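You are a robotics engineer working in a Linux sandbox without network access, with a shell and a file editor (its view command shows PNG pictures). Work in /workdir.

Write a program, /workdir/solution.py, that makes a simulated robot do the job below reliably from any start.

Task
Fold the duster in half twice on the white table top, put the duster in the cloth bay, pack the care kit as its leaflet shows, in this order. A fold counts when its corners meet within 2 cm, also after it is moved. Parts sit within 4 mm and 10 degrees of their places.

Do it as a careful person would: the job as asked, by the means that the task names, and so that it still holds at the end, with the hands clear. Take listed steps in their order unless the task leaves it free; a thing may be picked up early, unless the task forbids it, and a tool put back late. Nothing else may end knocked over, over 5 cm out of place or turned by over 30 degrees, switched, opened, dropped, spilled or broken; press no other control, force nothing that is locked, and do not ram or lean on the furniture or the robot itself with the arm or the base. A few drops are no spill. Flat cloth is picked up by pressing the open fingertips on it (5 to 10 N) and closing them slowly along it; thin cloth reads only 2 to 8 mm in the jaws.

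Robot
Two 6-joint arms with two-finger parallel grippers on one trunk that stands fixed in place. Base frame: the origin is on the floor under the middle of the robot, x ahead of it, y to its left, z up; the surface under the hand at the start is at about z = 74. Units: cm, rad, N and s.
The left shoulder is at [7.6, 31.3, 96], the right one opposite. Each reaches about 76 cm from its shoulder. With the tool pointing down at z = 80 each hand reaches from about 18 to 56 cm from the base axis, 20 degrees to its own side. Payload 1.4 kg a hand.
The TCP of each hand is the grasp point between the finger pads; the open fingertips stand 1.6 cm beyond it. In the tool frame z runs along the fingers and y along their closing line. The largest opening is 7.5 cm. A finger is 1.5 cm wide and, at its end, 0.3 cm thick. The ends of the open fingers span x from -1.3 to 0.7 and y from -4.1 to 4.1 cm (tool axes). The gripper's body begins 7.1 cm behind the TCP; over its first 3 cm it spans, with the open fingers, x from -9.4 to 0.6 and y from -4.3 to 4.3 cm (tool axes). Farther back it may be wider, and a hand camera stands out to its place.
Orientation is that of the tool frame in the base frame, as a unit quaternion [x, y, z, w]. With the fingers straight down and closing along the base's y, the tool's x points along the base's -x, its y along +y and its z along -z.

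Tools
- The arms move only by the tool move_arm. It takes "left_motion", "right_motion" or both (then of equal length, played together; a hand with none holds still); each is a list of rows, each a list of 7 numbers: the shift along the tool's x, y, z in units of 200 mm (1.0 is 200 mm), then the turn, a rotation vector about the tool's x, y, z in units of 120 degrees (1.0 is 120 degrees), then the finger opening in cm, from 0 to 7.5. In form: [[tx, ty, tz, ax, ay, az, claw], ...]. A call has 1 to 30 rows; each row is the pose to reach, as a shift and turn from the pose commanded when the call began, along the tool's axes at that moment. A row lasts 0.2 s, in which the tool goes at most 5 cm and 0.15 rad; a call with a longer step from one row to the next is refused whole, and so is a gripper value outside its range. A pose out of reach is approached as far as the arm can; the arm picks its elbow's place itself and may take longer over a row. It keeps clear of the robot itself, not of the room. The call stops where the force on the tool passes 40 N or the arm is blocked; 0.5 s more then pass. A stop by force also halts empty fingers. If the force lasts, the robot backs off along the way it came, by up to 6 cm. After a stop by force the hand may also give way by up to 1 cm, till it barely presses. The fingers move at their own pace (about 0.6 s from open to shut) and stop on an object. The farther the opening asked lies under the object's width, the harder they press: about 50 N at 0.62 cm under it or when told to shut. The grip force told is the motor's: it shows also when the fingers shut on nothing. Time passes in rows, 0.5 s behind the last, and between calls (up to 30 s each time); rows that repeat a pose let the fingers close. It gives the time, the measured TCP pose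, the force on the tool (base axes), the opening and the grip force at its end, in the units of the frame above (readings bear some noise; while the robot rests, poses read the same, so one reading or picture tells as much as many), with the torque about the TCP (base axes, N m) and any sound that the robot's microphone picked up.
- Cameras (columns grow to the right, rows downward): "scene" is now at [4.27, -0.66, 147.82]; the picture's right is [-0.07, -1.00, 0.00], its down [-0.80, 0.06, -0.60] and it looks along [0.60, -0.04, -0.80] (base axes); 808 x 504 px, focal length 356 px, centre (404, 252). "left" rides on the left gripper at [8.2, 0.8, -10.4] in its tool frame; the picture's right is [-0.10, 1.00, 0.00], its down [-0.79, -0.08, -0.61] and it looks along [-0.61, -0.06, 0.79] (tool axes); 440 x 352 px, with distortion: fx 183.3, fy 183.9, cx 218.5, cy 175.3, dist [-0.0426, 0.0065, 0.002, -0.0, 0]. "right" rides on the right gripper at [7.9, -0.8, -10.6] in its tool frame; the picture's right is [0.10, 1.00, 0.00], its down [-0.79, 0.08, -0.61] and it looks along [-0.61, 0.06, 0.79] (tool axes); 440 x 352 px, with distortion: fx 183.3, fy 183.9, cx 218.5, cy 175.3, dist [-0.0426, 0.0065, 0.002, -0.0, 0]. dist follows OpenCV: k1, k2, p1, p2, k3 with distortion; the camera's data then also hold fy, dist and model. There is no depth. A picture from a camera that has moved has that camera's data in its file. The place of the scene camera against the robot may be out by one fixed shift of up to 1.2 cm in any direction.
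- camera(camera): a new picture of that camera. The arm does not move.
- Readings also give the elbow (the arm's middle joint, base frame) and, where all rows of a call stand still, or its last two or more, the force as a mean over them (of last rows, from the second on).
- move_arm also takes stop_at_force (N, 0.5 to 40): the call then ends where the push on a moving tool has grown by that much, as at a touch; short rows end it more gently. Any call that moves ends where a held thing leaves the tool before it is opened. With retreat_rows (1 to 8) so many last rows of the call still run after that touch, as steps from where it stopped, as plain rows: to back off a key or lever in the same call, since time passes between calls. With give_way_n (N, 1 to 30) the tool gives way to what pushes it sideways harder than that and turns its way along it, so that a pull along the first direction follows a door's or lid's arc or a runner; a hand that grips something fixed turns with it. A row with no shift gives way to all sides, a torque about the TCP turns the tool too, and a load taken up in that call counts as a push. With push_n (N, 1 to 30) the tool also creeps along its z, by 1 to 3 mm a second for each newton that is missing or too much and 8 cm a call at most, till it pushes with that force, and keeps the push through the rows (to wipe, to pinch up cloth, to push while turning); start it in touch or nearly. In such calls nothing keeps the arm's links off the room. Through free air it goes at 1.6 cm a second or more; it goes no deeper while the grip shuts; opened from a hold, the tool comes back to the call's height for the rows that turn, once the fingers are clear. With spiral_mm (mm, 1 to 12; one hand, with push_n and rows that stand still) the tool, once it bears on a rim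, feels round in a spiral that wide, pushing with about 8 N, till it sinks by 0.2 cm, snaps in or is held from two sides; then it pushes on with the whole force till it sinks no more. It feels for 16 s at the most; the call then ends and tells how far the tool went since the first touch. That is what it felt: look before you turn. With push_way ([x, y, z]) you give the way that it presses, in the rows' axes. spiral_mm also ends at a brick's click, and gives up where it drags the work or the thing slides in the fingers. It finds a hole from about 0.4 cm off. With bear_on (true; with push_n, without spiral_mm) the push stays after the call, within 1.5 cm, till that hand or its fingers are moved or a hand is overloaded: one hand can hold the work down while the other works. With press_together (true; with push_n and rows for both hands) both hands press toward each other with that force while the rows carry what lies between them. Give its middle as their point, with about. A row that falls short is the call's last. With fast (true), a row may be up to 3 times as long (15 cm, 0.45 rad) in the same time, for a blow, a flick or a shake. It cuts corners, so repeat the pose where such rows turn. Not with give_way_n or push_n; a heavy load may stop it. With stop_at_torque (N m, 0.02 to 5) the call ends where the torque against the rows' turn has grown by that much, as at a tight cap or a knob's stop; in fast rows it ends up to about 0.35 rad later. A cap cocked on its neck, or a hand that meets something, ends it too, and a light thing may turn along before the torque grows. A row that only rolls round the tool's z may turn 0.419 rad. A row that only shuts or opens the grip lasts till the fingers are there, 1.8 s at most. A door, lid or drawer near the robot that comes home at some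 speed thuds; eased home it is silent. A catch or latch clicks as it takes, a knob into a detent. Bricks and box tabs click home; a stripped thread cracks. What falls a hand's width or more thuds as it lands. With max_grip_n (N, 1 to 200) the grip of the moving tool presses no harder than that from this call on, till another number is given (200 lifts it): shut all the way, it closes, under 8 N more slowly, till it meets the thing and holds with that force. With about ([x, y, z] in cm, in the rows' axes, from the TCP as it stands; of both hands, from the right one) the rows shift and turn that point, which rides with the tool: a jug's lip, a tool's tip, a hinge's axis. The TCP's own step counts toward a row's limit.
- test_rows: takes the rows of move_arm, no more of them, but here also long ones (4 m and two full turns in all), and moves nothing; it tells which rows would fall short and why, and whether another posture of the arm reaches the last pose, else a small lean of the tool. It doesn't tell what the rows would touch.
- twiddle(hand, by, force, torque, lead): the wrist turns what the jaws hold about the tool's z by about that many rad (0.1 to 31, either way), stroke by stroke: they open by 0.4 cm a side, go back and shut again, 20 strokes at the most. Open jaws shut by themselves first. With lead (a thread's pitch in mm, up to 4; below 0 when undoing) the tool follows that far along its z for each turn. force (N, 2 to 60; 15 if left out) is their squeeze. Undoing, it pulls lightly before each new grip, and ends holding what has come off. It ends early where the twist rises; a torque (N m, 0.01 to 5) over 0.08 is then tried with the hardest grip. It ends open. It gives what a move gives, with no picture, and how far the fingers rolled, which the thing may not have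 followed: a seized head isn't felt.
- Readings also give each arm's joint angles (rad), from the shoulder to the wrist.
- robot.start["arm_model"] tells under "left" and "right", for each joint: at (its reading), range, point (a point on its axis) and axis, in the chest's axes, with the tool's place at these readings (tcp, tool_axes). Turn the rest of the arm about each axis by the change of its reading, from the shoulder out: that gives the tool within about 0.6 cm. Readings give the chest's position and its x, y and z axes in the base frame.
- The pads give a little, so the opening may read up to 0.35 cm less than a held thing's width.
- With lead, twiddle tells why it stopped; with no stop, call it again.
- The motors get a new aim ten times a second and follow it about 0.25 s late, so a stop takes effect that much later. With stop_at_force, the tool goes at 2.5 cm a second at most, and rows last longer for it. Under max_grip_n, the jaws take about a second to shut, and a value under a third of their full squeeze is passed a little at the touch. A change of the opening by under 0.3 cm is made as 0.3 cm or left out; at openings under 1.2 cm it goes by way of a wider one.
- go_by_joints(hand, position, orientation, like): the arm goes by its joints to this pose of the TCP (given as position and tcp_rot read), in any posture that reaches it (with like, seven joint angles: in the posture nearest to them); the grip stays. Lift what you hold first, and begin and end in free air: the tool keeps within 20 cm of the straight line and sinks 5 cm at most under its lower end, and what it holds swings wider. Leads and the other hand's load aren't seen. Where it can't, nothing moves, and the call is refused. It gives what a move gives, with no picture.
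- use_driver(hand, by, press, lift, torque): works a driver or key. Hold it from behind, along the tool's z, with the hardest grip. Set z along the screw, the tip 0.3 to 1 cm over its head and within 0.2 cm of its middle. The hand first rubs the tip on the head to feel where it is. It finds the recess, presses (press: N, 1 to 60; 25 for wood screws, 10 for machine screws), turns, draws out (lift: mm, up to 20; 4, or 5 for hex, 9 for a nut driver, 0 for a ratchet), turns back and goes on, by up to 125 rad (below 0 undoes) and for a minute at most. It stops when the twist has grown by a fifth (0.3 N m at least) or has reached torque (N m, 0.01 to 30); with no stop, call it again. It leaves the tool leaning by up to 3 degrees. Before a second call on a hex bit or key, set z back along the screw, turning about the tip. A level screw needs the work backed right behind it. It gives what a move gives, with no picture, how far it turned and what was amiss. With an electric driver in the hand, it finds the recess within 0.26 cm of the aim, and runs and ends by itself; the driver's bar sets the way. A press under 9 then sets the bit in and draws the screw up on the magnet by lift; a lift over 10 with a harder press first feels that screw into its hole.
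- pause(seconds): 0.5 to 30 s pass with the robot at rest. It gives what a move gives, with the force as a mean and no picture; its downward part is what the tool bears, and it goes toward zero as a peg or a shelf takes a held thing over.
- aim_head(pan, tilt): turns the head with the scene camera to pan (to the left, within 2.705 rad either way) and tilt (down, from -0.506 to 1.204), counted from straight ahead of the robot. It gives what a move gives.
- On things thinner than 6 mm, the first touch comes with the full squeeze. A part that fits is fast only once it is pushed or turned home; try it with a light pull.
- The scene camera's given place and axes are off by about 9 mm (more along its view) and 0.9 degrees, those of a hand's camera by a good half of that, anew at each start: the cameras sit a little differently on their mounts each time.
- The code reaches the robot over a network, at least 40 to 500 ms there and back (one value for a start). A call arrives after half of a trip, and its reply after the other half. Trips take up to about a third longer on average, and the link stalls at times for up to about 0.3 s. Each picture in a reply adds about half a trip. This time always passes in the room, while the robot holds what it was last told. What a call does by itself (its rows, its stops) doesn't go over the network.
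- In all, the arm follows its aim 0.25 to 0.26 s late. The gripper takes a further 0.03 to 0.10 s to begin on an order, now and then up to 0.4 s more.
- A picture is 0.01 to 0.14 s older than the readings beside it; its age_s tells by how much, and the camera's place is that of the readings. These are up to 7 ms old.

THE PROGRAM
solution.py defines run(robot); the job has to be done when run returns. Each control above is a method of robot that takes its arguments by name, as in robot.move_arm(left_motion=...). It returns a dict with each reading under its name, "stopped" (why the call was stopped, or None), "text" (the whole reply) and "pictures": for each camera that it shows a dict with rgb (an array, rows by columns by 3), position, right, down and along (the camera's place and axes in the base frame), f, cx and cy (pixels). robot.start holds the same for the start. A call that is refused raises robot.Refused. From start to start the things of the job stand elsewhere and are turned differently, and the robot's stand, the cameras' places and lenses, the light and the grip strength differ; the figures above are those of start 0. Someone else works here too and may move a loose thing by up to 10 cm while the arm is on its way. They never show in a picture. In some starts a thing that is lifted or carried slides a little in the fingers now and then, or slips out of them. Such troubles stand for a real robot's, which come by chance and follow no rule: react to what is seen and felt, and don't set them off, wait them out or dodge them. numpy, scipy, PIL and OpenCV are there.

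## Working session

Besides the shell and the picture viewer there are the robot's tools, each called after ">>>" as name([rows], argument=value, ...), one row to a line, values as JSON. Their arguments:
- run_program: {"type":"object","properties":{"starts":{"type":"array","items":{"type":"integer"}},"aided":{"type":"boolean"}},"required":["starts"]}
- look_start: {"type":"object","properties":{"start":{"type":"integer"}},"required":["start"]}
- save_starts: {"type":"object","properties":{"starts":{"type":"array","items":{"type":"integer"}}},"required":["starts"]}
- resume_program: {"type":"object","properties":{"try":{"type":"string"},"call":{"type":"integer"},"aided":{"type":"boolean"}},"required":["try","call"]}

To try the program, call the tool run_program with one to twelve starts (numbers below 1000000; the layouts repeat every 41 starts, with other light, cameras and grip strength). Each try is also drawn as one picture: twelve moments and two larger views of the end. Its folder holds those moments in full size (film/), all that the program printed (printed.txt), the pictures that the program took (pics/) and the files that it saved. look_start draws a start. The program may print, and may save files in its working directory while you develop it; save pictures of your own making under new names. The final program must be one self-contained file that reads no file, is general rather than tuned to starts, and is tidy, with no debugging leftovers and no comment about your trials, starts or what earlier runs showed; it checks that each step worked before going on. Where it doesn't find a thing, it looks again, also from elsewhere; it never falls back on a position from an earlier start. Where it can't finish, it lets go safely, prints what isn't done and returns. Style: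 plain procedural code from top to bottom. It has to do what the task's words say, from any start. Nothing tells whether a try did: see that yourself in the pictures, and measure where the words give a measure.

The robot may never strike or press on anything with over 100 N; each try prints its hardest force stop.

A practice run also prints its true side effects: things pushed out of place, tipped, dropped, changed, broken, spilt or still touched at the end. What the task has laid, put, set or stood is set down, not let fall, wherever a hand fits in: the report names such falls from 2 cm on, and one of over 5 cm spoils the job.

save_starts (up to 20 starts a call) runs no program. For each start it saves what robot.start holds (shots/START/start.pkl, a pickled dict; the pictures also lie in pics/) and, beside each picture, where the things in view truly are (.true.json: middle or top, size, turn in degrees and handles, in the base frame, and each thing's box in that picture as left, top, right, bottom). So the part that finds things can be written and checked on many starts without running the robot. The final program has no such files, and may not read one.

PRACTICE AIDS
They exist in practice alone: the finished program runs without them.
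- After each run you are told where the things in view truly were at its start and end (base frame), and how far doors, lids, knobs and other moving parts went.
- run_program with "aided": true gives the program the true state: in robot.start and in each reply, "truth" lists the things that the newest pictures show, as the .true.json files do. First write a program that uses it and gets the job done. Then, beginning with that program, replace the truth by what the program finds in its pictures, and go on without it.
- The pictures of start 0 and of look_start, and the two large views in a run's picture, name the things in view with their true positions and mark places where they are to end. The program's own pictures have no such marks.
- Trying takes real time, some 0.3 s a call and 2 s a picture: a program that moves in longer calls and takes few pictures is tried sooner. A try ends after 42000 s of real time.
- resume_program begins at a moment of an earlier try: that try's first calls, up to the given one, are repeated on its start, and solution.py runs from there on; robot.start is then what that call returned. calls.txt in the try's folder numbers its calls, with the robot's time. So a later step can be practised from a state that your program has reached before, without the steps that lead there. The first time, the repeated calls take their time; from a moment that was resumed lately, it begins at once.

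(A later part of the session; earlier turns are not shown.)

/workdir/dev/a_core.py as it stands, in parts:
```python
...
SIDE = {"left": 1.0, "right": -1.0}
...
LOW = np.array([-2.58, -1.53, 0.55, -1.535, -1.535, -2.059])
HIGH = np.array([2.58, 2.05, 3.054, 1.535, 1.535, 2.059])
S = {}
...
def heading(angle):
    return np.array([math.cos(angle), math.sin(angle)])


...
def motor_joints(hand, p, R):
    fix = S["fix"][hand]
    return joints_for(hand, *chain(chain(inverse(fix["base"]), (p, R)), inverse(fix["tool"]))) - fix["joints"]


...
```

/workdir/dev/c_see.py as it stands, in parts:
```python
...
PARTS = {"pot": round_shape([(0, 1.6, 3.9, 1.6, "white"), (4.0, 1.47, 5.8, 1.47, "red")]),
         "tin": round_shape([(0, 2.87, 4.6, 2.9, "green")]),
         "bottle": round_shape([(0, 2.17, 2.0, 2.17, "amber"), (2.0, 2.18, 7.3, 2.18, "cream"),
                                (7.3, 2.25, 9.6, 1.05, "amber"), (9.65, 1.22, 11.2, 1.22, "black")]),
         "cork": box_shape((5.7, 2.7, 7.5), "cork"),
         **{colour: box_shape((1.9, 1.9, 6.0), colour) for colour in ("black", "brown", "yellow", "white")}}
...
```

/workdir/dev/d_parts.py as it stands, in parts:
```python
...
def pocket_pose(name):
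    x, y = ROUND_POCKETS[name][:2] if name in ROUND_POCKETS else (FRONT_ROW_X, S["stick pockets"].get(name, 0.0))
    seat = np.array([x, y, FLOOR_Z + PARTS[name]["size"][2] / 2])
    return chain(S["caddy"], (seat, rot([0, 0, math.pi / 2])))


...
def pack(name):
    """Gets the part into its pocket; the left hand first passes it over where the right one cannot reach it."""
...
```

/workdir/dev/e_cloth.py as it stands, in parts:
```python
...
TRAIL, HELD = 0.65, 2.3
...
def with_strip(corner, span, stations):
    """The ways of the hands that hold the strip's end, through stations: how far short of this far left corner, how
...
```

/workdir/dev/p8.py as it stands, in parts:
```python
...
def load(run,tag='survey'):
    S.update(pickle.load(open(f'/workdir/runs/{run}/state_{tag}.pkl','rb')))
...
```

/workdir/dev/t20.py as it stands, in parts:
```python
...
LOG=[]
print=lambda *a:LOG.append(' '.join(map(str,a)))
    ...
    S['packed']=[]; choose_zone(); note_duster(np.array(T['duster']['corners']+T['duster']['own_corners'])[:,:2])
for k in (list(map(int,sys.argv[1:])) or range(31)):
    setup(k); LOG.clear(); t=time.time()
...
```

```bash
cd /workdir/runs && grep -B8 -A6 "home 1.25" 1[68]5_start*/log.txt | cut -c1-220; ls 185_start9/state*; cd ../dev; cat > /tmp/q.py <<'E'
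src=open('t20.py').read(); exec(src[:src.index('for k in (list')])
for dus in (True,False):
  for n in ('tin','cork'):
    S.clear(); S.update(pickle.load(open(sorted(glob.glob('/workdir/runs/185_start9/state_edge*'))[-1],'rb'))); LOG.clear()
    if not dus: S['duster']=None
    for m in list(PARTS)[:list(PARTS).index(n)]: S['parts'][m]=pocket_pose(m); S['packed'].append(m)
    try: pack(n); r='ok'
    except Failed: r='BAD'
    builtins.print(dus,n,r,[l for l in LOG if l.startswith(('shift','insert'))])
E
python3 /tmp/q.py
```

```text
165_start19/log.txt-1555.2 in hand 0.58 [-0.18  0.    2.54] [0. 0. 0.] [0. 0. 0.]
165_start19/log.txt-1555.2 caddy_from 0.57
165_start19/log.txt-1555.2 servo brown [ 0.79 -0.7  -0.8 ] [ 7.87  7.68 -1.32] caddy [ 0.36 -0.39 -0.27] err [ 0.3  -0.35 -1.21] [38.3, -44.5, 75.7]
165_start19/log.txt-1556.7 caddy_from 0.55
165_start19/log.txt-1556.7 servo brown [-0.03  0.05 -0.45] [0.63 0.71 1.03] caddy [ 0.14 -0.15 -0.55] err [ 0.07 -0.17 -1.5 ] [38.3, -44.5, 75.7]
165_start19/log.txt-1557.7 caddy_from 0.55
165_start19/log.txt-1557.7 servo brown [-0.13  0.02  0.09] [-0.24 -0.12  0.53] caddy [ 0.14 -0.13 -0.48] err [ 0.1  -0.2  -1.42] [38.3, -44.5, 75.7]
165_start19/log.txt-1561.6 entered [1 1] 0.37 right p [ 22.09 -49.43  80.8 ] aim [ 22.17 -49.55  80.47] F [-0.2, -0.3, 3.9] T [0.05, 0.01, 0.01] gap 1.81 52.7 None
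165_start19/log.txt:1563.0 home 1.25 right p [ 22.09 -49.45  80.63] aim [ 22.17 -49.55  78.97] F [-1.6, 1.0, 17.4] T [0.1, 0.23, 0.01] gap 1.81 51.6 None
165_start19/log.txt-1565.5 caddy_from 0.54
165_start19/log.txt-1565.5 in pocket brown 0.60 at 1.20 low 0.41
165_start19/log.txt-1565.5 insert brown pitch 5 cost 0.70 [ 22.09 -49.86  78.6 ] -90.0 0.0
165_start19/log.txt-1568.5 look brown 0.58 [ 0.26 -1.37 -0.  ] [23.4, -50.0, 77.4]
165_start19/log.txt-1571.2 look brown 0.53 [0.13 0.02 0.  ] [23.4, -50.0, 77.4]
165_start19/log.txt-1572.9 gripped right p [ 22.32 -50.77  81.11] aim [ 22.26 -50.77  81.12] F [-0.1, -0.9, 0.7] T [-0.01, 0.01, 0.0] gap 1.85 51.7 None
185_start9/state_edge25.pkl
185_start9/state_edge77.pkl
185_start9/state_edge84.pkl
185_start9/state_packet59.pkl
185_start9/state_turned45.pkl
True tin ok ['shift left tin pitch 30 cost 1.36 [62.5 28.  76.3] [ 27.8 -20.6  76.3]', 'insert tin pitch 0 cost 0.94 [ 27.8 -20.6  76.3] -45.0 0.0']
True cork ok ['shift left cork pitch 20 cost 1.32 [53.4 34.8 77.8] [ 27.8 -20.6  77.8]', 'insert cork pitch 0 cost 0.27 [ 27.8 -20.6  77.8] -90.0 0.0']
False tin ok ['shift left tin pitch 30 cost 0.61 [62.5 28.  76.3] [29.3 -8.6 76.3]', 'insert tin pitch 0 cost 0.94 [29.3 -8.6 76.3] -45.0 0.0']
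False cork ok ['shift left cork pitch 10 cost 0.26 [53.4 34.8 77.8] [29.3 -8.6 77.8]', 'insert cork pitch 0 cost 0.30 [29.3 -8.6 77.8] -90.0 0.0']
```

```bash
cd /workdir/dev; cat > /tmp/q.py <<'E'
exec(open('p8.py').read()); exec(open('e_cloth.py').read())
for run,tag in (('185_start16','turned49'),('185_start5','turned46'),('185_start11','turned84')):
  load(run,tag); print(run,S['zone'],S['fix']['right']['joints'],S['fix']['left']['joints'])
  for gy in (-4.5,-2.5,-0.5,1.5):
    for ang in (-0.1,0,0.1):
        far={'tip':np.array([42,gy+7.3]),'inward':heading(ang-0.75*math.pi)}
        W=with_strip(far,8.3,[(6,6.5,-0.2),(13,12.5,0),(18.5,15.8,0),(18.5,11.8,0),(14.5,10.2,.1),(11,7.6,.35),(5,1.4,TRAIL)])
        print(gy,ang,*[h[0]+' '+' '.join('%d:%.2f'%(np.minimum(q-LOW,HIGH-q).argmin(),np.minimum(q-LOW,HIGH-q).min()) for q in (motor_joints(h,*p) for p in W[h])) for h in SIDE],'| side',np.array([motor_joints('right',*p)[4] for p in W['right']]))
E
python3 /tmp/q.py
```

```text
185_start16 [25.   -0.06] [ 0.    0.02 -0.   -0.01  0.   -0.05] [-0.    0.03 -0.   -0.01  0.02  0.04]
-4.5 -0.1 l 3:1.11 3:0.77 3:0.70 3:0.86 3:0.77 3:0.48 3:0.14 r 5:0.54 5:0.45 5:0.34 5:0.34 5:0.42 5:0.48 3:0.45 | side [0.56 0.58 0.6  0.6  0.59 0.58 0.63]
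-4.5 0 l 3:1.10 3:0.77 3:0.71 3:0.86 3:0.79 3:0.53 3:0.15 r 3:0.57 3:0.60 5:0.55 5:0.55 5:0.60 5:0.63 3:0.29 | side [0.54 0.55 0.56 0.56 0.55 0.54 0.57]
-4.5 0.1 l 3:1.08 3:0.77 3:0.71 3:0.86 3:0.80 3:0.57 2:0.18 r 3:0.44 3:0.48 3:0.48 3:0.61 3:0.58 3:0.56 3:0.12 | side [0.5  0.51 0.52 0.52 0.51 0.51 0.52]
-2.5 -0.1 l 2:1.12 3:0.78 3:0.71 3:0.87 3:0.78 3:0.50 3:0.14 r 5:0.48 5:0.37 5:0.26 5:0.25 5:0.35 5:0.41 3:0.47 | side [0.58 0.59 0.6  0.6  0.6  0.59 0.65]
-2.5 0 l 3:1.13 3:0.79 3:0.72 3:0.88 3:0.80 3:0.54 3:0.15 r 3:0.59 5:0.55 5:0.47 5:0.47 5:0.53 5:0.57 3:0.30 | side [0.55 0.56 0.58 0.58 0.57 0.56 0.6 ]
-2.5 0.1 l 3:1.11 3:0.79 3:0.72 3:0.88 3:0.82 3:0.59 3:0.13 r 3:0.45 3:0.50 3:0.51 3:0.64 3:0.60 3:0.58 3:0.12 | side [0.52 0.53 0.54 0.54 0.53 0.53 0.55]
-0.5 -0.1 l 2:1.06 3:0.78 3:0.71 3:0.87 3:0.79 3:0.51 3:0.13 r 5:0.42 5:0.30 5:0.17 5:0.17 5:0.27 5:0.34 3:0.49 | side [0.59 0.6  0.61 0.61 0.6  0.6  0.67]
-0.5 0 l 2:1.09 3:0.80 3:0.72 3:0.88 3:0.81 3:0.56 3:0.15 r 5:0.56 5:0.48 5:0.39 5:0.39 5:0.46 5:0.50 3:0.31 | side [0.56 0.58 0.59 0.59 0.58 0.57 0.62]
-0.5 0.1 l 2:1.14 3:0.81 3:0.73 3:0.89 3:0.83 3:0.60 3:0.12 r 3:0.46 3:0.52 3:0.54 5:0.59 3:0.62 3:0.59 3:0.12 | side [0.53 0.55 0.56 0.56 0.55 0.54 0.57]
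1.5 -0.1 l 2:0.99 3:0.79 3:0.70 2:0.86 3:0.79 3:0.52 3:0.12 r 5:0.36 5:0.23 5:0.10 5:0.10 5:0.20 5:0.27 5:0.45 | side [0.59 0.6  0.61 0.61 0.61 0.6  0.69]
1.5 0 l 2:1.03 3:0.81 3:0.72 3:0.89 3:0.82 3:0.57 3:0.13 r 5:0.50 5:0.42 5:0.32 5:0.32 5:0.39 5:0.44 3:0.32 | side [0.57 0.59 0.6  0.6  0.59 0.58 0.64]
1.5 0.1 l 2:1.07 3:0.82 3:0.74 3:0.90 3:0.84 3:0.61 3:0.10 r 3:0.47 3:0.53 5:0.52 5:0.52 5:0.56 5:0.60 3:0.11 | side [0.55 0.56 0.57 0.57 0.56 0.56 0.59]
185_start5 [25.  -1.5] [ 0.    0.01 -0.    0.01  0.01 -0.  ] [-0.01  0.01  0.   -0.02  0.03 -0.01]
-4.5 -0.1 l 3:1.08 3:0.74 3:0.68 3:0.84 3:0.74 3:0.45 3:0.15 r 5:0.58 5:0.49 5:0.38 5:0.38 5:0.46 5:0.52 3:0.46 | side [0.56 0.58 0.59 0.59 0.58 0.57 0.62]
-4.5 0 l 3:1.07 3:0.75 3:0.69 3:0.84 3:0.76 3:0.49 3:0.16 r 3:0.58 3:0.60 5:0.59 5:0.59 5:0.64 5:0.67 3:0.29 | side [0.53 0.55 0.56 0.56 0.55 0.54 0.57]
-4.5 0.1 l 3:1.06 3:0.75 3:0.68 3:0.83 3:0.77 3:0.54 2:0.17 r 3:0.44 3:0.48 3:0.49 3:0.62 3:0.58 3:0.57 3:0.12 | side [0.5  0.51 0.52 0.52 0.51 0.5  0.52]
-2.5 -0.1 l 3:1.11 3:0.75 3:0.68 3:0.84 3:0.76 3:0.47 3:0.15 r 5:0.52 5:0.42 5:0.30 5:0.29 5:0.39 5:0.45 3:0.48 | side [0.57 0.59 0.6  0.6  0.59 0.58 0.65]
-2.5 0 l 3:1.10 3:0.76 3:0.70 3:0.85 3:0.78 3:0.51 3:0.11 r 3:0.60 5:0.59 5:0.51 5:0.51 5:0.57 5:0.61 3:0.31 | side [0.55 0.56 0.58 0.58 0.56 0.56 0.6 ]
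-2.5 0.1 l 3:1.09 3:0.77 3:0.70 3:0.85 3:0.79 3:0.56 3:0.13 r 3:0.45 3:0.50 3:0.51 3:0.65 3:0.61 3:0.58 3:0.13 | side [0.51 0.52 0.54 0.54 0.53 0.52 0.54]
-0.5 -0.1 l 2:1.08 3:0.76 3:0.68 3:0.85 3:0.76 3:0.48 3:0.14 r 5:0.46 5:0.34 5:0.21 5:0.21 5:0.31 5:0.38 3:0.50 | side [0.58 0.6  0.6  0.6  0.6  0.59 0.67]
-0.5 0 l 2:1.12 3:0.78 3:0.70 3:0.86 3:0.79 3:0.53 3:0.10 r 5:0.60 5:0.52 5:0.43 5:0.43 5:0.50 5:0.55 3:0.31 | side [0.56 0.57 0.59 0.59 0.58 0.57 0.62]
-0.5 0.1 l 3:1.11 3:0.78 3:0.71 3:0.87 3:0.80 3:0.57 3:0.13 r 3:0.47 3:0.52 3:0.54 5:0.63 3:0.63 3:0.60 3:0.12 | side [0.53 0.54 0.55 0.55 0.54 0.54 0.57]
1.5 -0.1 l 2:1.02 3:0.76 3:0.68 3:0.85 3:0.77 3:0.49 3:0.13 r 5:0.40 5:0.28 5:0.14 5:0.14 5:0.24 5:0.32 5:0.49 | side [0.59 0.6  0.6  0.6  0.6  0.6  0.69]
1.5 0 l 2:1.05 3:0.78 3:0.70 3:0.87 3:0.79 3:0.54 3:0.14 r 5:0.55 5:0.46 5:0.36 5:0.36 5:0.43 5:0.49 3:0.32 | side [0.57 0.58 0.6  0.6  0.59 0.58 0.64]
1.5 0.1 l 2:1.10 3:0.79 3:0.72 3:0.87 3:0.82 3:0.58 3:0.11 r 3:0.47 3:0.54 5:0.56 5:0.56 5:0.61 3:0.61 3:0.12 | side [0.54 0.56 0.57 0.57 0.56 0.55 0.59]
185_start11 [25.  -1.5] [ 0.    0.02 -0.    0.03  0.01 -0.04] [-0.01  0.02  0.    0.06  0.02 -0.01]
-4.5 -0.1 l 3:1.16 3:0.82 3:0.76 3:0.91 3:0.83 3:0.54 2:0.18 r 5:0.55 5:0.46 5:0.35 5:0.35 5:0.43 5:0.48 3:0.47 | side [0.55 0.56 0.58 0.58 0.57 0.56 0.61]
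-4.5 0 l 3:1.15 3:0.83 3:0.77 3:0.92 3:0.84 3:0.58 2:0.16 r 3:0.60 5:0.62 5:0.56 5:0.56 5:0.60 5:0.64 3:0.30 | side [0.52 0.53 0.55 0.55 0.54 0.53 0.56]
-4.5 0.1 l 3:1.14 3:0.83 3:0.76 3:0.91 3:0.85 3:0.63 2:0.16 r 3:0.46 3:0.50 3:0.51 3:0.64 3:0.61 3:0.59 3:0.13 | side [0.49 0.5  0.51 0.51 0.5  0.49 0.51]
-2.5 -0.1 l 2:1.14 3:0.83 3:0.76 3:0.92 3:0.84 3:0.56 3:0.14 r 5:0.49 5:0.38 5:0.27 5:0.27 5:0.35 5:0.42 3:0.49 | side [0.56 0.58 0.59 0.59 0.58 0.57 0.64]
-2.5 0 l 3:1.18 3:0.84 3:0.77 3:0.93 3:0.86 3:0.60 3:0.16 r 3:0.62 5:0.55 5:0.48 5:0.48 5:0.54 5:0.57 3:0.31 | side [0.53 0.55 0.56 0.56 0.55 0.54 0.59]
-2.5 0.1 l 3:1.17 3:0.85 3:0.78 3:0.93 3:0.87 3:0.65 2:0.17 r 3:0.47 3:0.52 3:0.54 5:0.66 3:0.63 3:0.60 3:0.13 | side [0.5  0.51 0.53 0.53 0.52 0.51 0.53]
-0.5 -0.1 l 2:1.07 3:0.84 3:0.76 3:0.92 3:0.85 3:0.57 3:0.14 r 5:0.43 5:0.31 5:0.19 5:0.19 5:0.28 5:0.35 3:0.51 | side [0.57 0.58 0.59 0.59 0.58 0.58 0.66]
-0.5 0 l 2:1.11 3:0.86 3:0.78 3:0.94 3:0.87 3:0.62 3:0.15 r 5:0.57 5:0.49 5:0.40 5:0.40 5:0.47 5:0.51 3:0.32 | side [0.55 0.56 0.57 0.57 0.56 0.56 0.61]
-0.5 0.1 l 2:1.16 3:0.86 3:0.79 3:0.94 3:0.89 3:0.66 3:0.13 r 3:0.48 3:0.54 3:0.56 5:0.59 5:0.63 3:0.62 3:0.13 | side [0.52 0.53 0.54 0.54 0.53 0.53 0.56]
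1.5 -0.1 l 2:1.01 3:0.84 3:0.76 2:0.88 3:0.85 3:0.58 3:0.13 r 5:0.37 5:0.25 5:0.12 5:0.11 5:0.21 5:0.29 5:0.46 | side [0.58 0.59 0.59 0.59 0.59 0.58 0.68]
1.5 0 l 2:1.04 3:0.86 3:0.78 2:0.93 3:0.88 3:0.63 3:0.14 r 5:0.51 5:0.43 5:0.33 5:0.33 5:0.40 5:0.45 3:0.33 | side [0.56 0.57 0.58 0.58 0.57 0.57 0.63]
1.5 0.1 l 2:1.09 3:0.88 3:0.79 3:0.95 3:0.90 3:0.67 3:0.17 r 3:0.49 3:0.56 5:0.53 5:0.53 5:0.57 5:0.61 3:0.12 | side [0.53 0.54 0.56 0.56 0.55 0.54 0.58]
```

```bash
cd /workdir/runs && for s in 1 3 5 7 9 11 13 14 16 17 18 20; do echo "== $s"; grep -h "DOWN\|LAID\|MEASURE\|FOLDED\|UNFOLD\| START \|RELEASED\|is_square\|INBAY\| FAR " 185_start$s/log.txt | cut -c1-130; done; cat ../dev/t18.py
```

```text
== 1
1040.4 FAR [-3.2 28. ] 28.18226392609366 ([[33.7, 14.8, 81.5], [33.7, -11.4, 82.0], [42.1, -12.0, 74.1], [37.7, 13.6, 75.6]], 0.46
== 3
 393.4 FAR [ 0.1 29.5] 29.500169491038523 ([[42.1, -14.5, 74.3], [33.1, -14.6, 80.4], [33.1, 13.8, 80.5], [42.3, 13.9, 74.1]], 0.5
 398.5 DOWN left tip-far [-2.07 -1.53] [[-0.2, -0.1, -0.1], [3.1, 0.3, -1.4]]
 398.5 DOWN right tip-far [-2.37  1.52] [[3.2, -1.7, -1.2], [0.1, -1.3, 0.0]]
 401.5 LAID (-0.6 -0.0 1.4) (-0.0 0.2 1.2)
 423.4 MEASURE 1 left 1.4 0.7
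 423.4 MEASURE 1 right 0.4 1.3
 423.4 FOLDED (-0.4 0.1 1.1) (0.4 0.1 0.3) True
 460.4 START (-0.1 0.3 0.7) (-29.1 0.2 1.1) (-28.8 1.0 0.0) max 29.1
 513.9 RELEASED (-1.7 0.8 0.1) (1.3 -0.4 0.0) (-0.9 1.5 0.8) max 3.2
 524.8 is_square 15.39847469329834 16.042659759521484 0.8982283594762213
 524.8 is_square 15.39847469329834 16.042659759521484 0.8982283594762213
 533.7 MEASURE 2 left 2.5 2.7
 572.5 is_square 15.597932815551758 16.018333435058594 0.8947903859224116
 609.1 INBAY True [-8.46 -8.11] [7.53 9.14]
 609.1 is_square 15.576998710632324 17.470291137695312 0.8785807762524716
1025.7 FAR [-0.3 29.5] 29.501525384291572 ([[33.2, 14.8, 80.7], [33.4, -13.1, 82.2], [42.2, -14.3, 74.4], [41.2, 14.3, 75.7]], 0.5
1030.5 DOWN left tip-far [-1.55 -1.7 ] [[0.1, 0.8, 0.2], [2.6, -0.0, 0.4]]
1030.5 DOWN right tip-far [-2.69  1.64] [[1.0, 0.1, 1.3], [3.4, -1.5, -0.9]]
1033.5 LAID (0.2 -0.3 0.0) (-0.5 1.5 0.3)
1055.0 MEASURE 1 left 0.8 2.3
1055.0 MEASURE 1 right 0.6 0.1
1055.0 FOLDED (0.2 -0.3 0.0) (-0.1 0.7 0.2) False
== 5
 425.5 FAR [ 0.1 29.4] 29.400170067535324 ([[42.6, -14.5, 74.4], [34.0, -12.1, 82.2], [33.5, 14.7, 80.3], [42.8, 14.2, 74.3]], 0.5
 431.3 DOWN left tip-far [-2.32 -1.57] [[-0.1, 1.0, -0.3], [2.7, 1.0, -1.1]]
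 431.3 DOWN right tip-far [-2.04  1.39] [[2.6, -1.7, -1.0], [1.0, 0.5, 1.1]]
 434.7 LAID (0.4 -0.1 1.3) (-0.3 -1.0 0.1)
 457.3 MEASURE 1 left 0.8 0.7
 457.3 MEASURE 1 right 0.9 0.6
 457.3 FOLDED (0.7 0.1 0.8) (-0.4 -0.6 0.0) True
 495.7 START (-0.6 0.5 0.0) (-29.2 0.7 1.0) (-29.1 0.2 0.1) max 29.2
 556.2 RELEASED (-0.6 0.8 0.0) (0.7 0.5 0.0) (-0.5 0.9 0.0) max 1.3
 566.0 is_square 14.957002639770508 14.96679401397705 0.9227291047277807
 566.0 is_square 14.957002639770508 14.96679401397705 0.9227291047277807
 574.5 MEASURE 2 left 1.0 1.4
 617.1 is_square 14.83774185180664 15.651495933532715 0.9257734804012782
 656.6 INBAY True [ -8.85 -10.4 ] [6.91 5.97]
 656.6 is_square 15.66392993927002 15.892047882080078 0.8467935088683799
 659.5 MEASURE 3 right 0.7 0.9
== 7
 579.6 FAR [ 0.  29.8] 29.8 ([[33.9, -14.5, 80.5], [42.8, -14.0, 74.4], [42.6, 15.5, 75.1], [33.9, 15.0, 80.3]], 0.51, 82.0)
 584.1 DOWN left tip-far [-1.94 -1.72] [[2.7, 1.2, -0.3], [0.0, 1.1, -0.2]]
 584.1 DOWN right tip-far [-2.36  1.67] [[0.1, -1.7, -0.2], [2.5, -1.7, -1.2]]
 586.9 LAID (0.3 -0.1 1.2) (-0.2 0.3 1.9)
 607.8 MEASURE 1 left 0.8 1.1
 607.8 MEASURE 1 right 1.2 0.6
 607.8 FOLDED (0.4 -0.1 1.0) (0.7 0.2 1.2) True
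 643.6 START (-0.2 0.7 1.2) (-29.3 1.0 1.0) (-29.2 0.9 0.1) max 29.3
 697.4 RELEASED (-0.4 1.0 0.3) (-0.2 0.9 0.3) (-0.8 0.3 0.9) max 1.3
 706.5 is_square 14.923554420471191 15.300874710083008 0.9555948764530149
 706.5 is_square 14.923554420471191 15.300874710083008 0.9555948764530149
 714.4 MEASURE 2 left 2.0 1.9
 753.0 is_square 14.934024810791016 15.060912132263184 0.9693004740084291
 789.6 INBAY True [-7.07 -5.88] [9.53 9.  ]
 789.6 is_square 14.928231239318848 15.220717430114746 0.7984700895133041
1104.1 FAR [ 0.2 29.6] 29.60067566796407 ([[42.6, 14.8, 75.1], [42.6, -13.7, 74.1], [34.4, -13.9, 82.7], [33.8, 14.7, 80.3]], 0.51
1108.5 DOWN left tip-far [-2.02 -1.41] [[2.9, 0.8, -0.2], [0.0, 0.6, -0.3]]
1108.5 DOWN right tip-far [-2.09  1.47] [[2.8, -1.0, -1.5], [1.3, -0.9, 1.8]]
1111.3 LAID (0.3 -0.4 0.9) (0.5 -0.4 0.6)
1132.2 MEASURE 1 left 1.0 1.1
1132.2 MEASURE 1 right 0.7 1.2
1132.2 FOLDED (0.4 -0.4 0.7) (0.5 -0.5 0.2) True
1168.2 START (0.4 0.5 0.1) (-28.7 0.6 0.9) (-29.0 0.3 0.3) max 29.4
1222.7 RELEASED (0.3 0.5 0.1) (1.4 -0.1 0.3) (1.1 0.1 0.3) max 1.4
1231.8 is_square 14.601234436035156 14.926630973815918 0.9278651392519798
1231.8 is_square 14.601234436035156 14.926630973815918 0.9278651392519798
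1240.0 MEASURE 2 left 0.6 0.9
1277.3 is_square 15.151226043701172 15.508557319641113 0.8997639066627168
1314.2 INBAY True [ -8.91 -10.67] [7.89 7.02]
1314.2 is_square 15.184870719909668 16.22486686706543 0.8177231996511694
== 9
 450.1 FAR [-0.1 29.5] 29.500169491038527 ([[42.1, 15.2, 74.1], [41.5, -12.9, 75.3], [33.4, -14.0, 80.4], [33.3, 13.8, 80.3]], 0.5
 455.7 DOWN left tip-far [-2.43 -1.97] [[2.9, 1.2, -1.5], [-0.1, 0.4, -0.2]]
 455.7 DOWN right tip-far [-1.77  1.82] [[2.2, -1.2, -0.2], [0.2, -1.2, -0.5]]
 458.9 LAID (-0.5 -0.8 1.7) (0.3 -0.6 0.8)
 481.8 MEASURE 1 left 1.7 1.2
 481.8 MEASURE 1 right 0.6 0.5
 481.8 FOLDED (0.0 -0.8 1.3) (0.3 -0.7 0.3) True
 519.9 START (0.7 0.3 0.4) (-28.0 0.1 0.9) (-28.7 0.3 -0.4) max 29.3
 579.5 RELEASED (0.8 0.3 0.4) (3.6 -2.6 -0.4) (3.0 -3.0 -0.2) max 4.5
 590.5 is_square 15.626692771911621 16.56089973449707 0.8403663349930904
 590.5 is_square 15.626692771911621 16.56089973449707 0.8403663349930904
1068.6 FAR [-0.7 29.2] 29.208389205842902 ([[33.2, 14.8, 80.5], [33.8, -12.2, 82.1], [42.2, -14.2, 75.1], [40.5, 12.9, 75.9]], 0.5
== 11
1048.5 FAR [-0.8 28.7] 28.71114766079545 ([[35.6, 14.3, 81.9], [43.0, 14.6, 74.1], [43.6, -13.5, 74.4], [35.5, -12.3, 82.0]], 0.49
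1054.5 DOWN left tip-far [-2.35 -1.09] [[0.7, 0.5, 0.9], [2.6, 0.5, -1.6]]
1054.5 DOWN right tip-far [-1.87  1.03] [[2.3, -1.4, -1.2], [0.9, 0.3, 1.1]]
1057.9 LAID (-0.8 -0.4 0.0) (1.3 1.5 1.0)
1080.8 MEASURE 1 left 0.8 0.7
1080.8 MEASURE 1 right 0.8 1.0
1080.8 FOLDED (-1.2 -0.5 0.0) (1.4 1.5 0.3) True
1119.4 START (-1.6 1.5 0.3) (-29.2 1.6 0.0) (-28.7 0.4 0.0) max 29.2
1186.6 START (-1.5 1.5 0.4) (-29.8 1.8 0.0) (-29.2 0.0 0.0) max 29.8
1250.8 RELEASED (-2.5 1.2 0.3) (0.1 -0.8 2.0) (-11.2 -13.2 2.7) max 17.5
1260.9 is_square 14.876667976379395 15.712141036987305 0.8939639044401401
1260.9 is_square 14.876667976379395 15.712141036987305 0.8939639044401401
1269.4 MEASURE 2 left 4.2 5.7
== 13
 753.2 FAR [ 0. 29.] 29.0 ([[42.2, -13.7, 74.1], [42.4, 14.5, 74.1], [33.9, 14.8, 81.2], [33.7, -12.1, 80.9]], 0.5, 82.1)
 757.8 DOWN left tip-far [-1.98 -1.1 ] [[3.5, 0.5, -1.4], [0.5, 0.8, 0.4]]
 757.8 DOWN right tip-far [-2.23  1.07] [[3.0, -1.2, -1.3], [0.3, 0.8, 0.3]]
 760.6 LAID (-0.3 0.2 0.9) (-0.4 1.1 1.3)
 781.6 MEASURE 1 left 0.9 1.3
 781.6 MEASURE 1 right 1.6 0.4
 781.6 FOLDED (0.0 0.2 0.1) (-0.4 1.2 1.1) True
 817.7 START (-1.3 -0.5 1.0) (-29.4 0.3 0.1) (-29.3 0.6 0.0) max 29.4
 869.3 RELEASED (-2.2 0.0 0.9) (2.5 -2.7 0.3) (-0.1 0.1 1.1) max 5.5
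 878.4 is_square 14.993881225585938 15.164995193481445 0.909253895667943
 878.4 is_square 14.993881225585938 15.164995193481445 0.909253895667943
 887.3 MEASURE 2 left 2.8 3.4
== 14
 900.5 FAR False 0.0 ([[33.9, 14.7, 80.9], [33.4, -14.2, 80.3], [42.1, -14.6, 74.9], [39.7, 12.1, 75.6]], 0.5, 82.0)
== 16
 476.0 FAR [ 0.9 29. ] 29.013962156175776 ([[41.5, -13.1, 75.5], [33.6, -13.6, 81.6], [33.6, 15.2, 80.6], [41.8, 14.2, 75.2]], 0.5
 481.2 DOWN left tip-far [-2.57 -1.01] [[0.3, 1.1, 0.3], [2.7, 0.1, 0.1]]
 481.2 DOWN right tip-far [-1.88  1.2 ] [[2.5, -0.3, 0.3], [0.8, -0.4, 1.0]]
 484.5 LAID (0.1 0.2 0.4) (-0.4 -0.4 0.5)
 506.5 MEASURE 1 left 1.0 0.3
 506.5 MEASURE 1 right 0.8 1.1
 506.5 FOLDED (0.2 -0.2 0.1) (0.0 -0.6 0.3) True
 544.6 START (0.5 -0.0 0.3) (-28.0 0.1 0.5) (-27.8 0.0 0.4) max 28.5
 606.1 RELEASED (0.4 0.3 0.0) (0.1 0.6 0.1) (-1.8 0.5 0.3) max 2.2
 617.2 is_square 14.852785110473633 14.931575775146484 0.9540413987426064
 617.2 is_square 14.852785110473633 14.931575775146484 0.9540413987426064
 626.4 MEASURE 2 left 2.5 2.5
 670.1 is_square 14.712374687194824 14.869864463806152 0.9633381157699787
 708.0 INBAY True [-8.69 -6.14] [7.69 9.49]
 708.0 is_square 15.625001907348633 16.375 0.9040904240109343
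1080.0 FAR [-1.6 29. ] 29.044104393146643 ([[44.0, -11.9, 74.9], [33.7, -12.5, 81.9], [33.6, 15.3, 81.1], [42.7, 16.8, 74.9]], 0.5
== 17
 682.4 FAR [ 0.5 28.9] 28.904324935898433 ([[42.5, -10.4, 74.8], [33.7, -9.8, 80.5], [34.0, 17.6, 81.7], [42.8, 18.5, 75.2]], 0.51
 688.0 DOWN left tip-far [-2.28 -1.17] [[0.8, -0.4, 1.0], [2.7, 0.9, -0.1]]
 688.0 DOWN right tip-far [-2.21  1.16] [[2.2, -1.2, -0.6], [0.0, -0.8, -0.0]]
 691.1 LAID (-1.4 -0.4 2.2) (0.8 1.1 1.4)
 713.8 MEASURE 1 left 0.0 1.2
 713.8 MEASURE 1 right 1.7 0.8
 713.8 FOLDED (-0.3 -0.6 0.0) (1.0 0.9 1.3) True
 751.2 START (-1.1 0.9 1.1) (-29.2 1.3 -0.5) (-28.3 1.1 -0.3) max 29.2
== 18
 788.2 FAR [-0.1 29.5] 29.500169491038523 ([[38.6, 15.0, 81.0], [38.5, -13.9, 80.6], [47.2, -14.5, 74.1], [47.8, 14.2, 74.1]], 0.5
 793.6 DOWN left tip-far [-2.09 -1.54] [[0.2, 1.0, 0.1], [2.7, 0.8, -1.8]]
 793.6 DOWN right tip-far [-1.9   1.54] [[0.0, -1.4, -0.4], [2.1, -1.4, -1.5]]
 796.7 LAID (1.4 -0.3 0.1) (0.8 0.3 1.1)
 818.1 MEASURE 1 left 1.6 1.8
 818.1 MEASURE 1 right 1.4 1.0
 818.1 FOLDED (-1.7 0.3 0.1) (0.8 0.3 1.1) True
 855.4 START (-0.3 0.7 1.1) (-28.3 0.9 0.0) (-28.2 -0.6 0.0) max 28.3
 910.2 RELEASED (-1.7 1.6 0.8) (0.1 1.8 1.2) (-14.5 -11.9 1.2) max 20.0
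 920.3 is_square 15.088278770446777 17.987390518188477 0.8641875165353831
 920.3 is_square 15.088278770446777 17.987390518188477 0.8641875165353831
== 20
import sys,glob,pickle,cv2,math,numpy as np,importlib.util,os
os.chdir('/tmp')
spec=importlib.util.spec_from_file_location('sol2','/workdir/solution.py'); M=importlib.util.module_from_spec(spec); spec.loader.exec_module(M); S=M.S; M.print=lambda *a:None; M.keep=lambda *a,**k:None
exec(open('/workdir/dev/chk.py').read(),M.__dict__)
ims=[]
for f in sorted(sum((glob.glob('/workdir/runs/'+g) for g in sys.argv[1:]),[])):
    d=pickle.load(open(f,'rb')); S.update(d['S']); view=M.studied(d['view']); corner=d['S']['far'][view['name']]
    z=M.CLOTH_Z+0.2+M.level_at(corner['tip']+5*corner['inward'])
    seen=M.corner_in(view,dict(corner,legs=6.0),3.0,z); c=seen or corner
    if not d['truth'] or not seen: continue
    C=np.array(d['truth'][0])+M.at(d['gauge'],0); C=C[np.argsort(np.linalg.norm(C[:,:2]-c['tip'],axis=1))][:2 if 'chk1' in f else 4]
    S['dbg']=[]; r=M.top_corner(view,c,z)-c['tip']
    k=1.6; im=cv2.resize(view['rgb'][:,:,::-1],None,fx=k,fy=k,interpolation=cv2.INTER_CUBIC)
    for q in C: cv2.circle(im,tuple(int(v) for v in (M.project(view,q)+.5)*k),2,(255,0,0),-1)
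    u=((M.project(view,M.at(c['tip']+2.5*c['inward'],z))+.5)*k).astype(int)
    im=cv2.getRectSubPix(im,(250,210),(float(u[0]),float(u[1])))[::-1,::-1].copy()
    true=np.linalg.norm(C[:,None]-C,axis=2).max(); t2=np.linalg.norm(C[:,None,:2]-C[:,:2],axis=2).max()
    cv2.putText(im,f.split('runs/')[1][:-4].replace('start','')+' %.1f %.1f'%(true,t2),(2,14),0,0.45,(255,0,0),1)
    cv2.putText(im,'%.1f %.1f = %.1f'%(*r,M.norm(r)),(2,200),0,0.6,(0,0,255) if (M.norm(r)<1.8)!=(true<2.05) else (0,120,0),2)
    e=np.vstack([cv2.resize(S['dbg'][0],(130,130),interpolation=cv2.INTER_AREA),np.zeros((80,130,3),np.uint8)]); cv2.putText(e,'%.4f'%S['med'],(2,160),0,0.5,(255,255,255),1)
    ims.append(np.hstack([im,e]))
n=5
while len(ims)%n: ims.append(ims[0]*0)
cv2.imwrite('/tmp/m.png',np.vstack([np.hstack(ims[i:i+n]) for i in range(0,len(ims),n)]))
```

View /tmp/m.png

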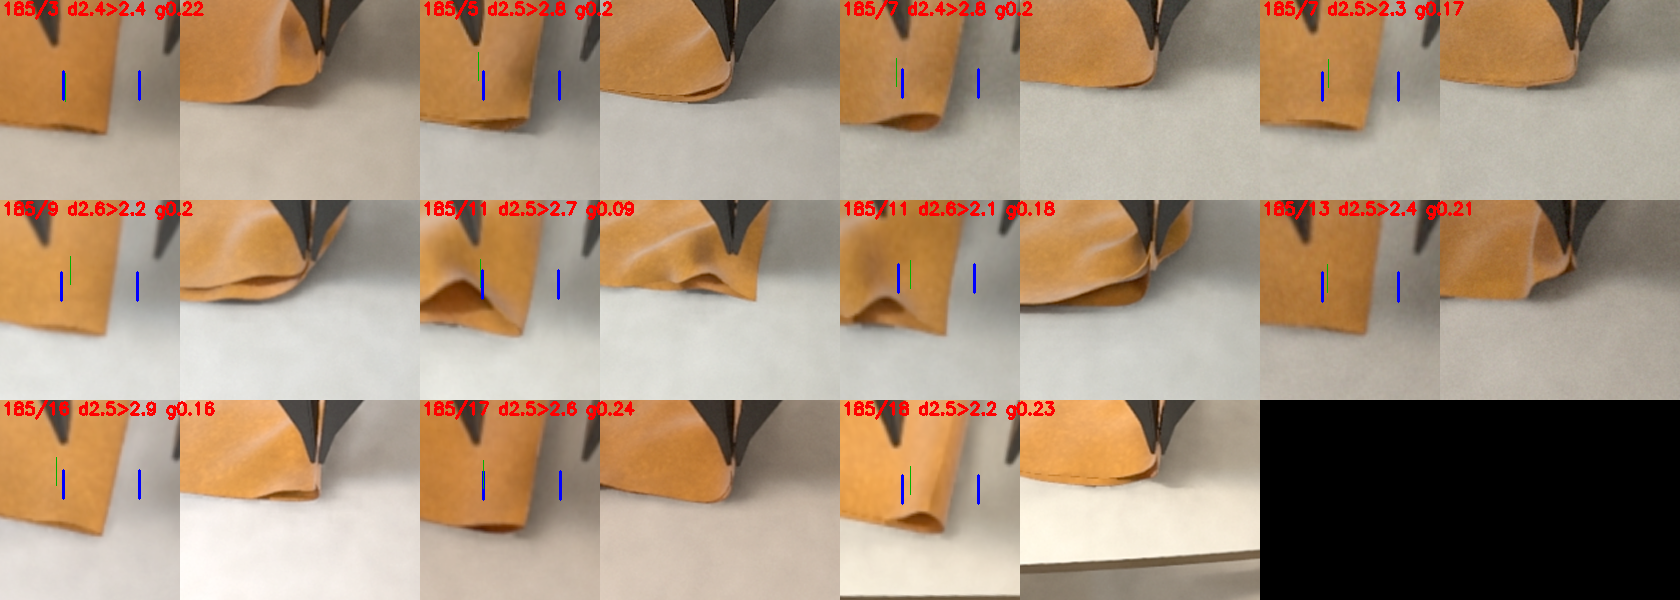

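```bash
cd /workdir/runs && grep -l UNFOLD */log.txt | while read f; do grep -A40 UNFOLD $f | grep -m3 "UNFOLD\|top .* loop\|LOST" | cut -c1-200 | sed "s|^|${f%/*} |"; done | tail -60
```

```text
080_start18  394.4 UNFOLD
080_start18  447.5 top 33 loop ([[63.1, -12.5, 74.1], [60.1, -14.3, 75.9], [59.9, 13.6, 74.4], [57.9, 5.4, 74.2]], 0.39, 78.3) area 312 [3.9, 27.9, 8.4, 18.6, 26.3, 19.9]
080_start18  520.8 top 36 loop ([[50.8, -11.8, 75.7], [66.2, -13.7, 74.5], [48.1, 2.1, 74.1], [62.4, 12.5, 74.1]], 0.39, 77.9) area 333 [15.6, 24.0, 17.7, 27.0, 14.2, 26.5]
080_start25  867.0 UNFOLD
080_start25  920.8 top 59 loop ([[54.1, 7.2, 74.4], [56.0, -15.0, 74.1], [34.6, -15.9, 74.1], [33.2, 11.5, 74.3]], 0.7, 77.4) area 583 [22.3, 21.4, 27.4, 21.3, 30.2, 35.0]
080_start8  538.1 UNFOLD
080_start8  603.0 top 50 loop ([[56.2, 11.5, 74.1], [55.5, -16.2, 74.1], [59.8, -16.1, 75.0], [59.4, 11.1, 74.2]], 0.36, 77.8) area 286 [27.7, 4.4, 27.2, 3.2, 27.8, 27.6]
080_start8  678.5 top 53 loop ([[44.7, 4.8, 75.1], [58.8, -17.4, 74.1], [43.7, -1.4, 74.1], [58.5, 11.0, 74.1]], 0.35, 79.0) area 300 [26.3, 22.0, 19.3, 15.2, 6.4, 28.4]
082_start13  634.6 UNFOLD
082_start13  642.5 LOST 5.21 5.14 ['unfold', 'take_up']
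082_start13  651.6 top 63 loop ([[45.4, -18.9, 74.2], [44.0, -9.0, 74.3], [37.9, 17.5, 75.7], [44.7, 9.6, 74.1]], 0.37, 77.0) area 267 [10.0, 27.2, 10.5, 28.5, 37.2, 18.6]
125_start1  635.0 UNFOLD
125_start1  677.3 top 48 loop ([[56.7, -16.1, 74.7], [56.4, -15.8, 74.1], [52.7, 12.0, 74.4], [57.3, 10.9, 74.1]], 0.41, 76.5) area 332 [0.7, 28.0, 4.7, 27.0, 28.4, 26.7]
125_start1  722.1 top 51 loop ([[31.7, 2.6, 75.4], [34.3, -1.3, 74.1], [46.0, 20.5, 74.1], [53.9, 18.1, 74.3]], 0.4, 78.5) area 307 [4.9, 24.7, 8.3, 27.1, 22.9, 27.6]
125_start14  387.5 UNFOLD
125_start14  456.8 top 32 loop ([[58.1, -14.2, 74.1], [34.4, -10.7, 74.1], [31.1, 14.8, 74.1], [58.6, 14.0, 74.1]], 0.87, 76.0) area 726 [24.0, 25.7, 27.5, 28.2, 39.6, 34.6]
125_start14  500.5 top 35 loop ([[58.6, 1.1, 74.1], [45.0, -16.8, 75.0], [26.1, -9.6, 75.2], [40.9, 14.2, 74.1]], 0.77, 77.2) area 654 [22.5, 20.2, 28.0, 22.0, 34.2, 31.3]
125_start19  573.1 UNFOLD
125_start19  615.8 top 44 loop ([[31.5, 11.8, 74.6], [36.1, -15.6, 75.5], [58.3, -15.1, 75.1], [60.3, 10.5, 74.7]], 0.8, 77.5) area 702 [27.8, 22.2, 25.7, 28.8, 38.0, 35.6]
125_start3  542.1 UNFOLD
125_start3  588.2 top 43 loop ([[39.4, 2.0, 74.5], [55.2, -15.1, 74.1], [55.1, -16.6, 74.1], [54.0, 10.7, 75.5]], 0.39, 77.6) area 329 [23.3, 1.5, 27.4, 17.0, 24.3, 25.9]
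125_start3  633.8 top 45 loop ([[40.8, 14.4, 74.7], [36.6, -13.1, 74.1], [53.5, -13.5, 74.1], [54.8, 9.7, 74.1]], 0.61, 78.1) area 517 [27.8, 16.9, 23.2, 14.8, 30.7, 29.2]
163_start11  606.0 UNFOLD
163_start11  682.5 top 59 loop ([[55.5, -13.3, 79.1], [58.5, -14.6, 75.4], [56.7, 12.7, 74.1], [53.3, 12.6, 75.0]], 0.42, 79.1) area 335 [4.9, 27.4, 3.5, 26.3, 26.5, 27.7]
163_start2  824.4 UNFOLD
163_start5  551.3 UNFOLD
163_start5  608.5 top 56 loop ([[55.2, -15.8, 75.2], [56.3, -15.4, 74.4], [53.7, 13.1, 74.1], [56.1, 11.6, 74.5]], 0.41, 77.0) area 291 [1.4, 28.6, 2.9, 27.4, 29.0, 27.0]
163_start9  718.5 UNFOLD
163_start9  769.1 top 69 loop ([[55.8, 12.1, 76.3], [54.4, -12.7, 74.9], [50.1, -1.0, 74.1], [55.6, 9.9, 75.1]], 0.37, 77.5) area 282 [24.9, 12.5, 12.2, 2.5, 14.5, 22.6]
164_start17  668.3 UNFOLD
164_start17  731.5 top 57 loop ([[57.7, 19.0, 74.1], [56.0, -9.6, 76.0], [27.5, -8.5, 74.1], [29.6, 20.7, 74.5]], 0.99, 76.0) area 837 [28.7, 28.6, 29.3, 28.2, 40.8, 40.2]
164_start2  548.4 UNFOLD
164_start2  606.2 top 60 loop ([[50.7, -16.8, 74.2], [55.7, -13.8, 74.5], [57.9, 12.8, 74.4], [42.9, 2.6, 74.2]], 0.54, 77.2) area 451 [5.8, 26.7, 18.1, 20.9, 30.5, 20.8]
164_start21  615.4 UNFOLD
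164_start21  683.9 top 49 loop ([[51.0, -16.2, 74.2], [55.2, -13.6, 74.1], [53.8, 12.5, 74.9], [46.7, -1.5, 74.0]], 0.4, 77.4) area 317 [4.9, 26.1, 15.7, 15.3, 28.8, 14.8]
164_start21  746.4 top 51 loop ([[45.4, -17.2, 74.4], [55.1, -11.6, 74.1], [44.4, 9.6, 75.1], [44.2, 9.2, 74.1]], 0.45, 77.6) area 406 [11.2, 23.8, 1.1, 26.4, 26.8, 23.5]
165_start3  478.4 UNFOLD
165_start3  524.6 top 54 loop ([[55.2, 13.9, 75.4], [31.5, 13.1, 74.2], [27.5, -14.1, 74.1], [55.6, -14.9, 75.7]], 0.87, 76.6) area 748 [23.7, 27.5, 28.2, 28.8, 39.4, 37.0]
165_start3  550.5 LOST 5.14 5.18 ['work_on_duster', 'spread_more', 'by_corner', 'turn_out', 'take_up', 'approach']
165_start7  498.5 UNFOLD
165_start7  575.6 top 57 loop ([[54.3, -16.3, 74.1], [26.6, -14.5, 74.1], [29.6, 14.9, 74.1], [54.8, 11.2, 74.3]], 0.91, 77.3) area 774 [27.8, 29.6, 25.5, 27.5, 39.8, 38.2]
184_start19  962.9 UNFOLD
184_start19 1015.2 top 106 loop ([[33.4, -16.7, 74.1], [56.3, -12.0, 74.1], [48.8, 12.2, 74.1], [33.7, 12.3, 74.1]], 0.75, 75.9) area 664 [23.4, 25.3, 15.1, 29.0, 32.7, 33.2]
```

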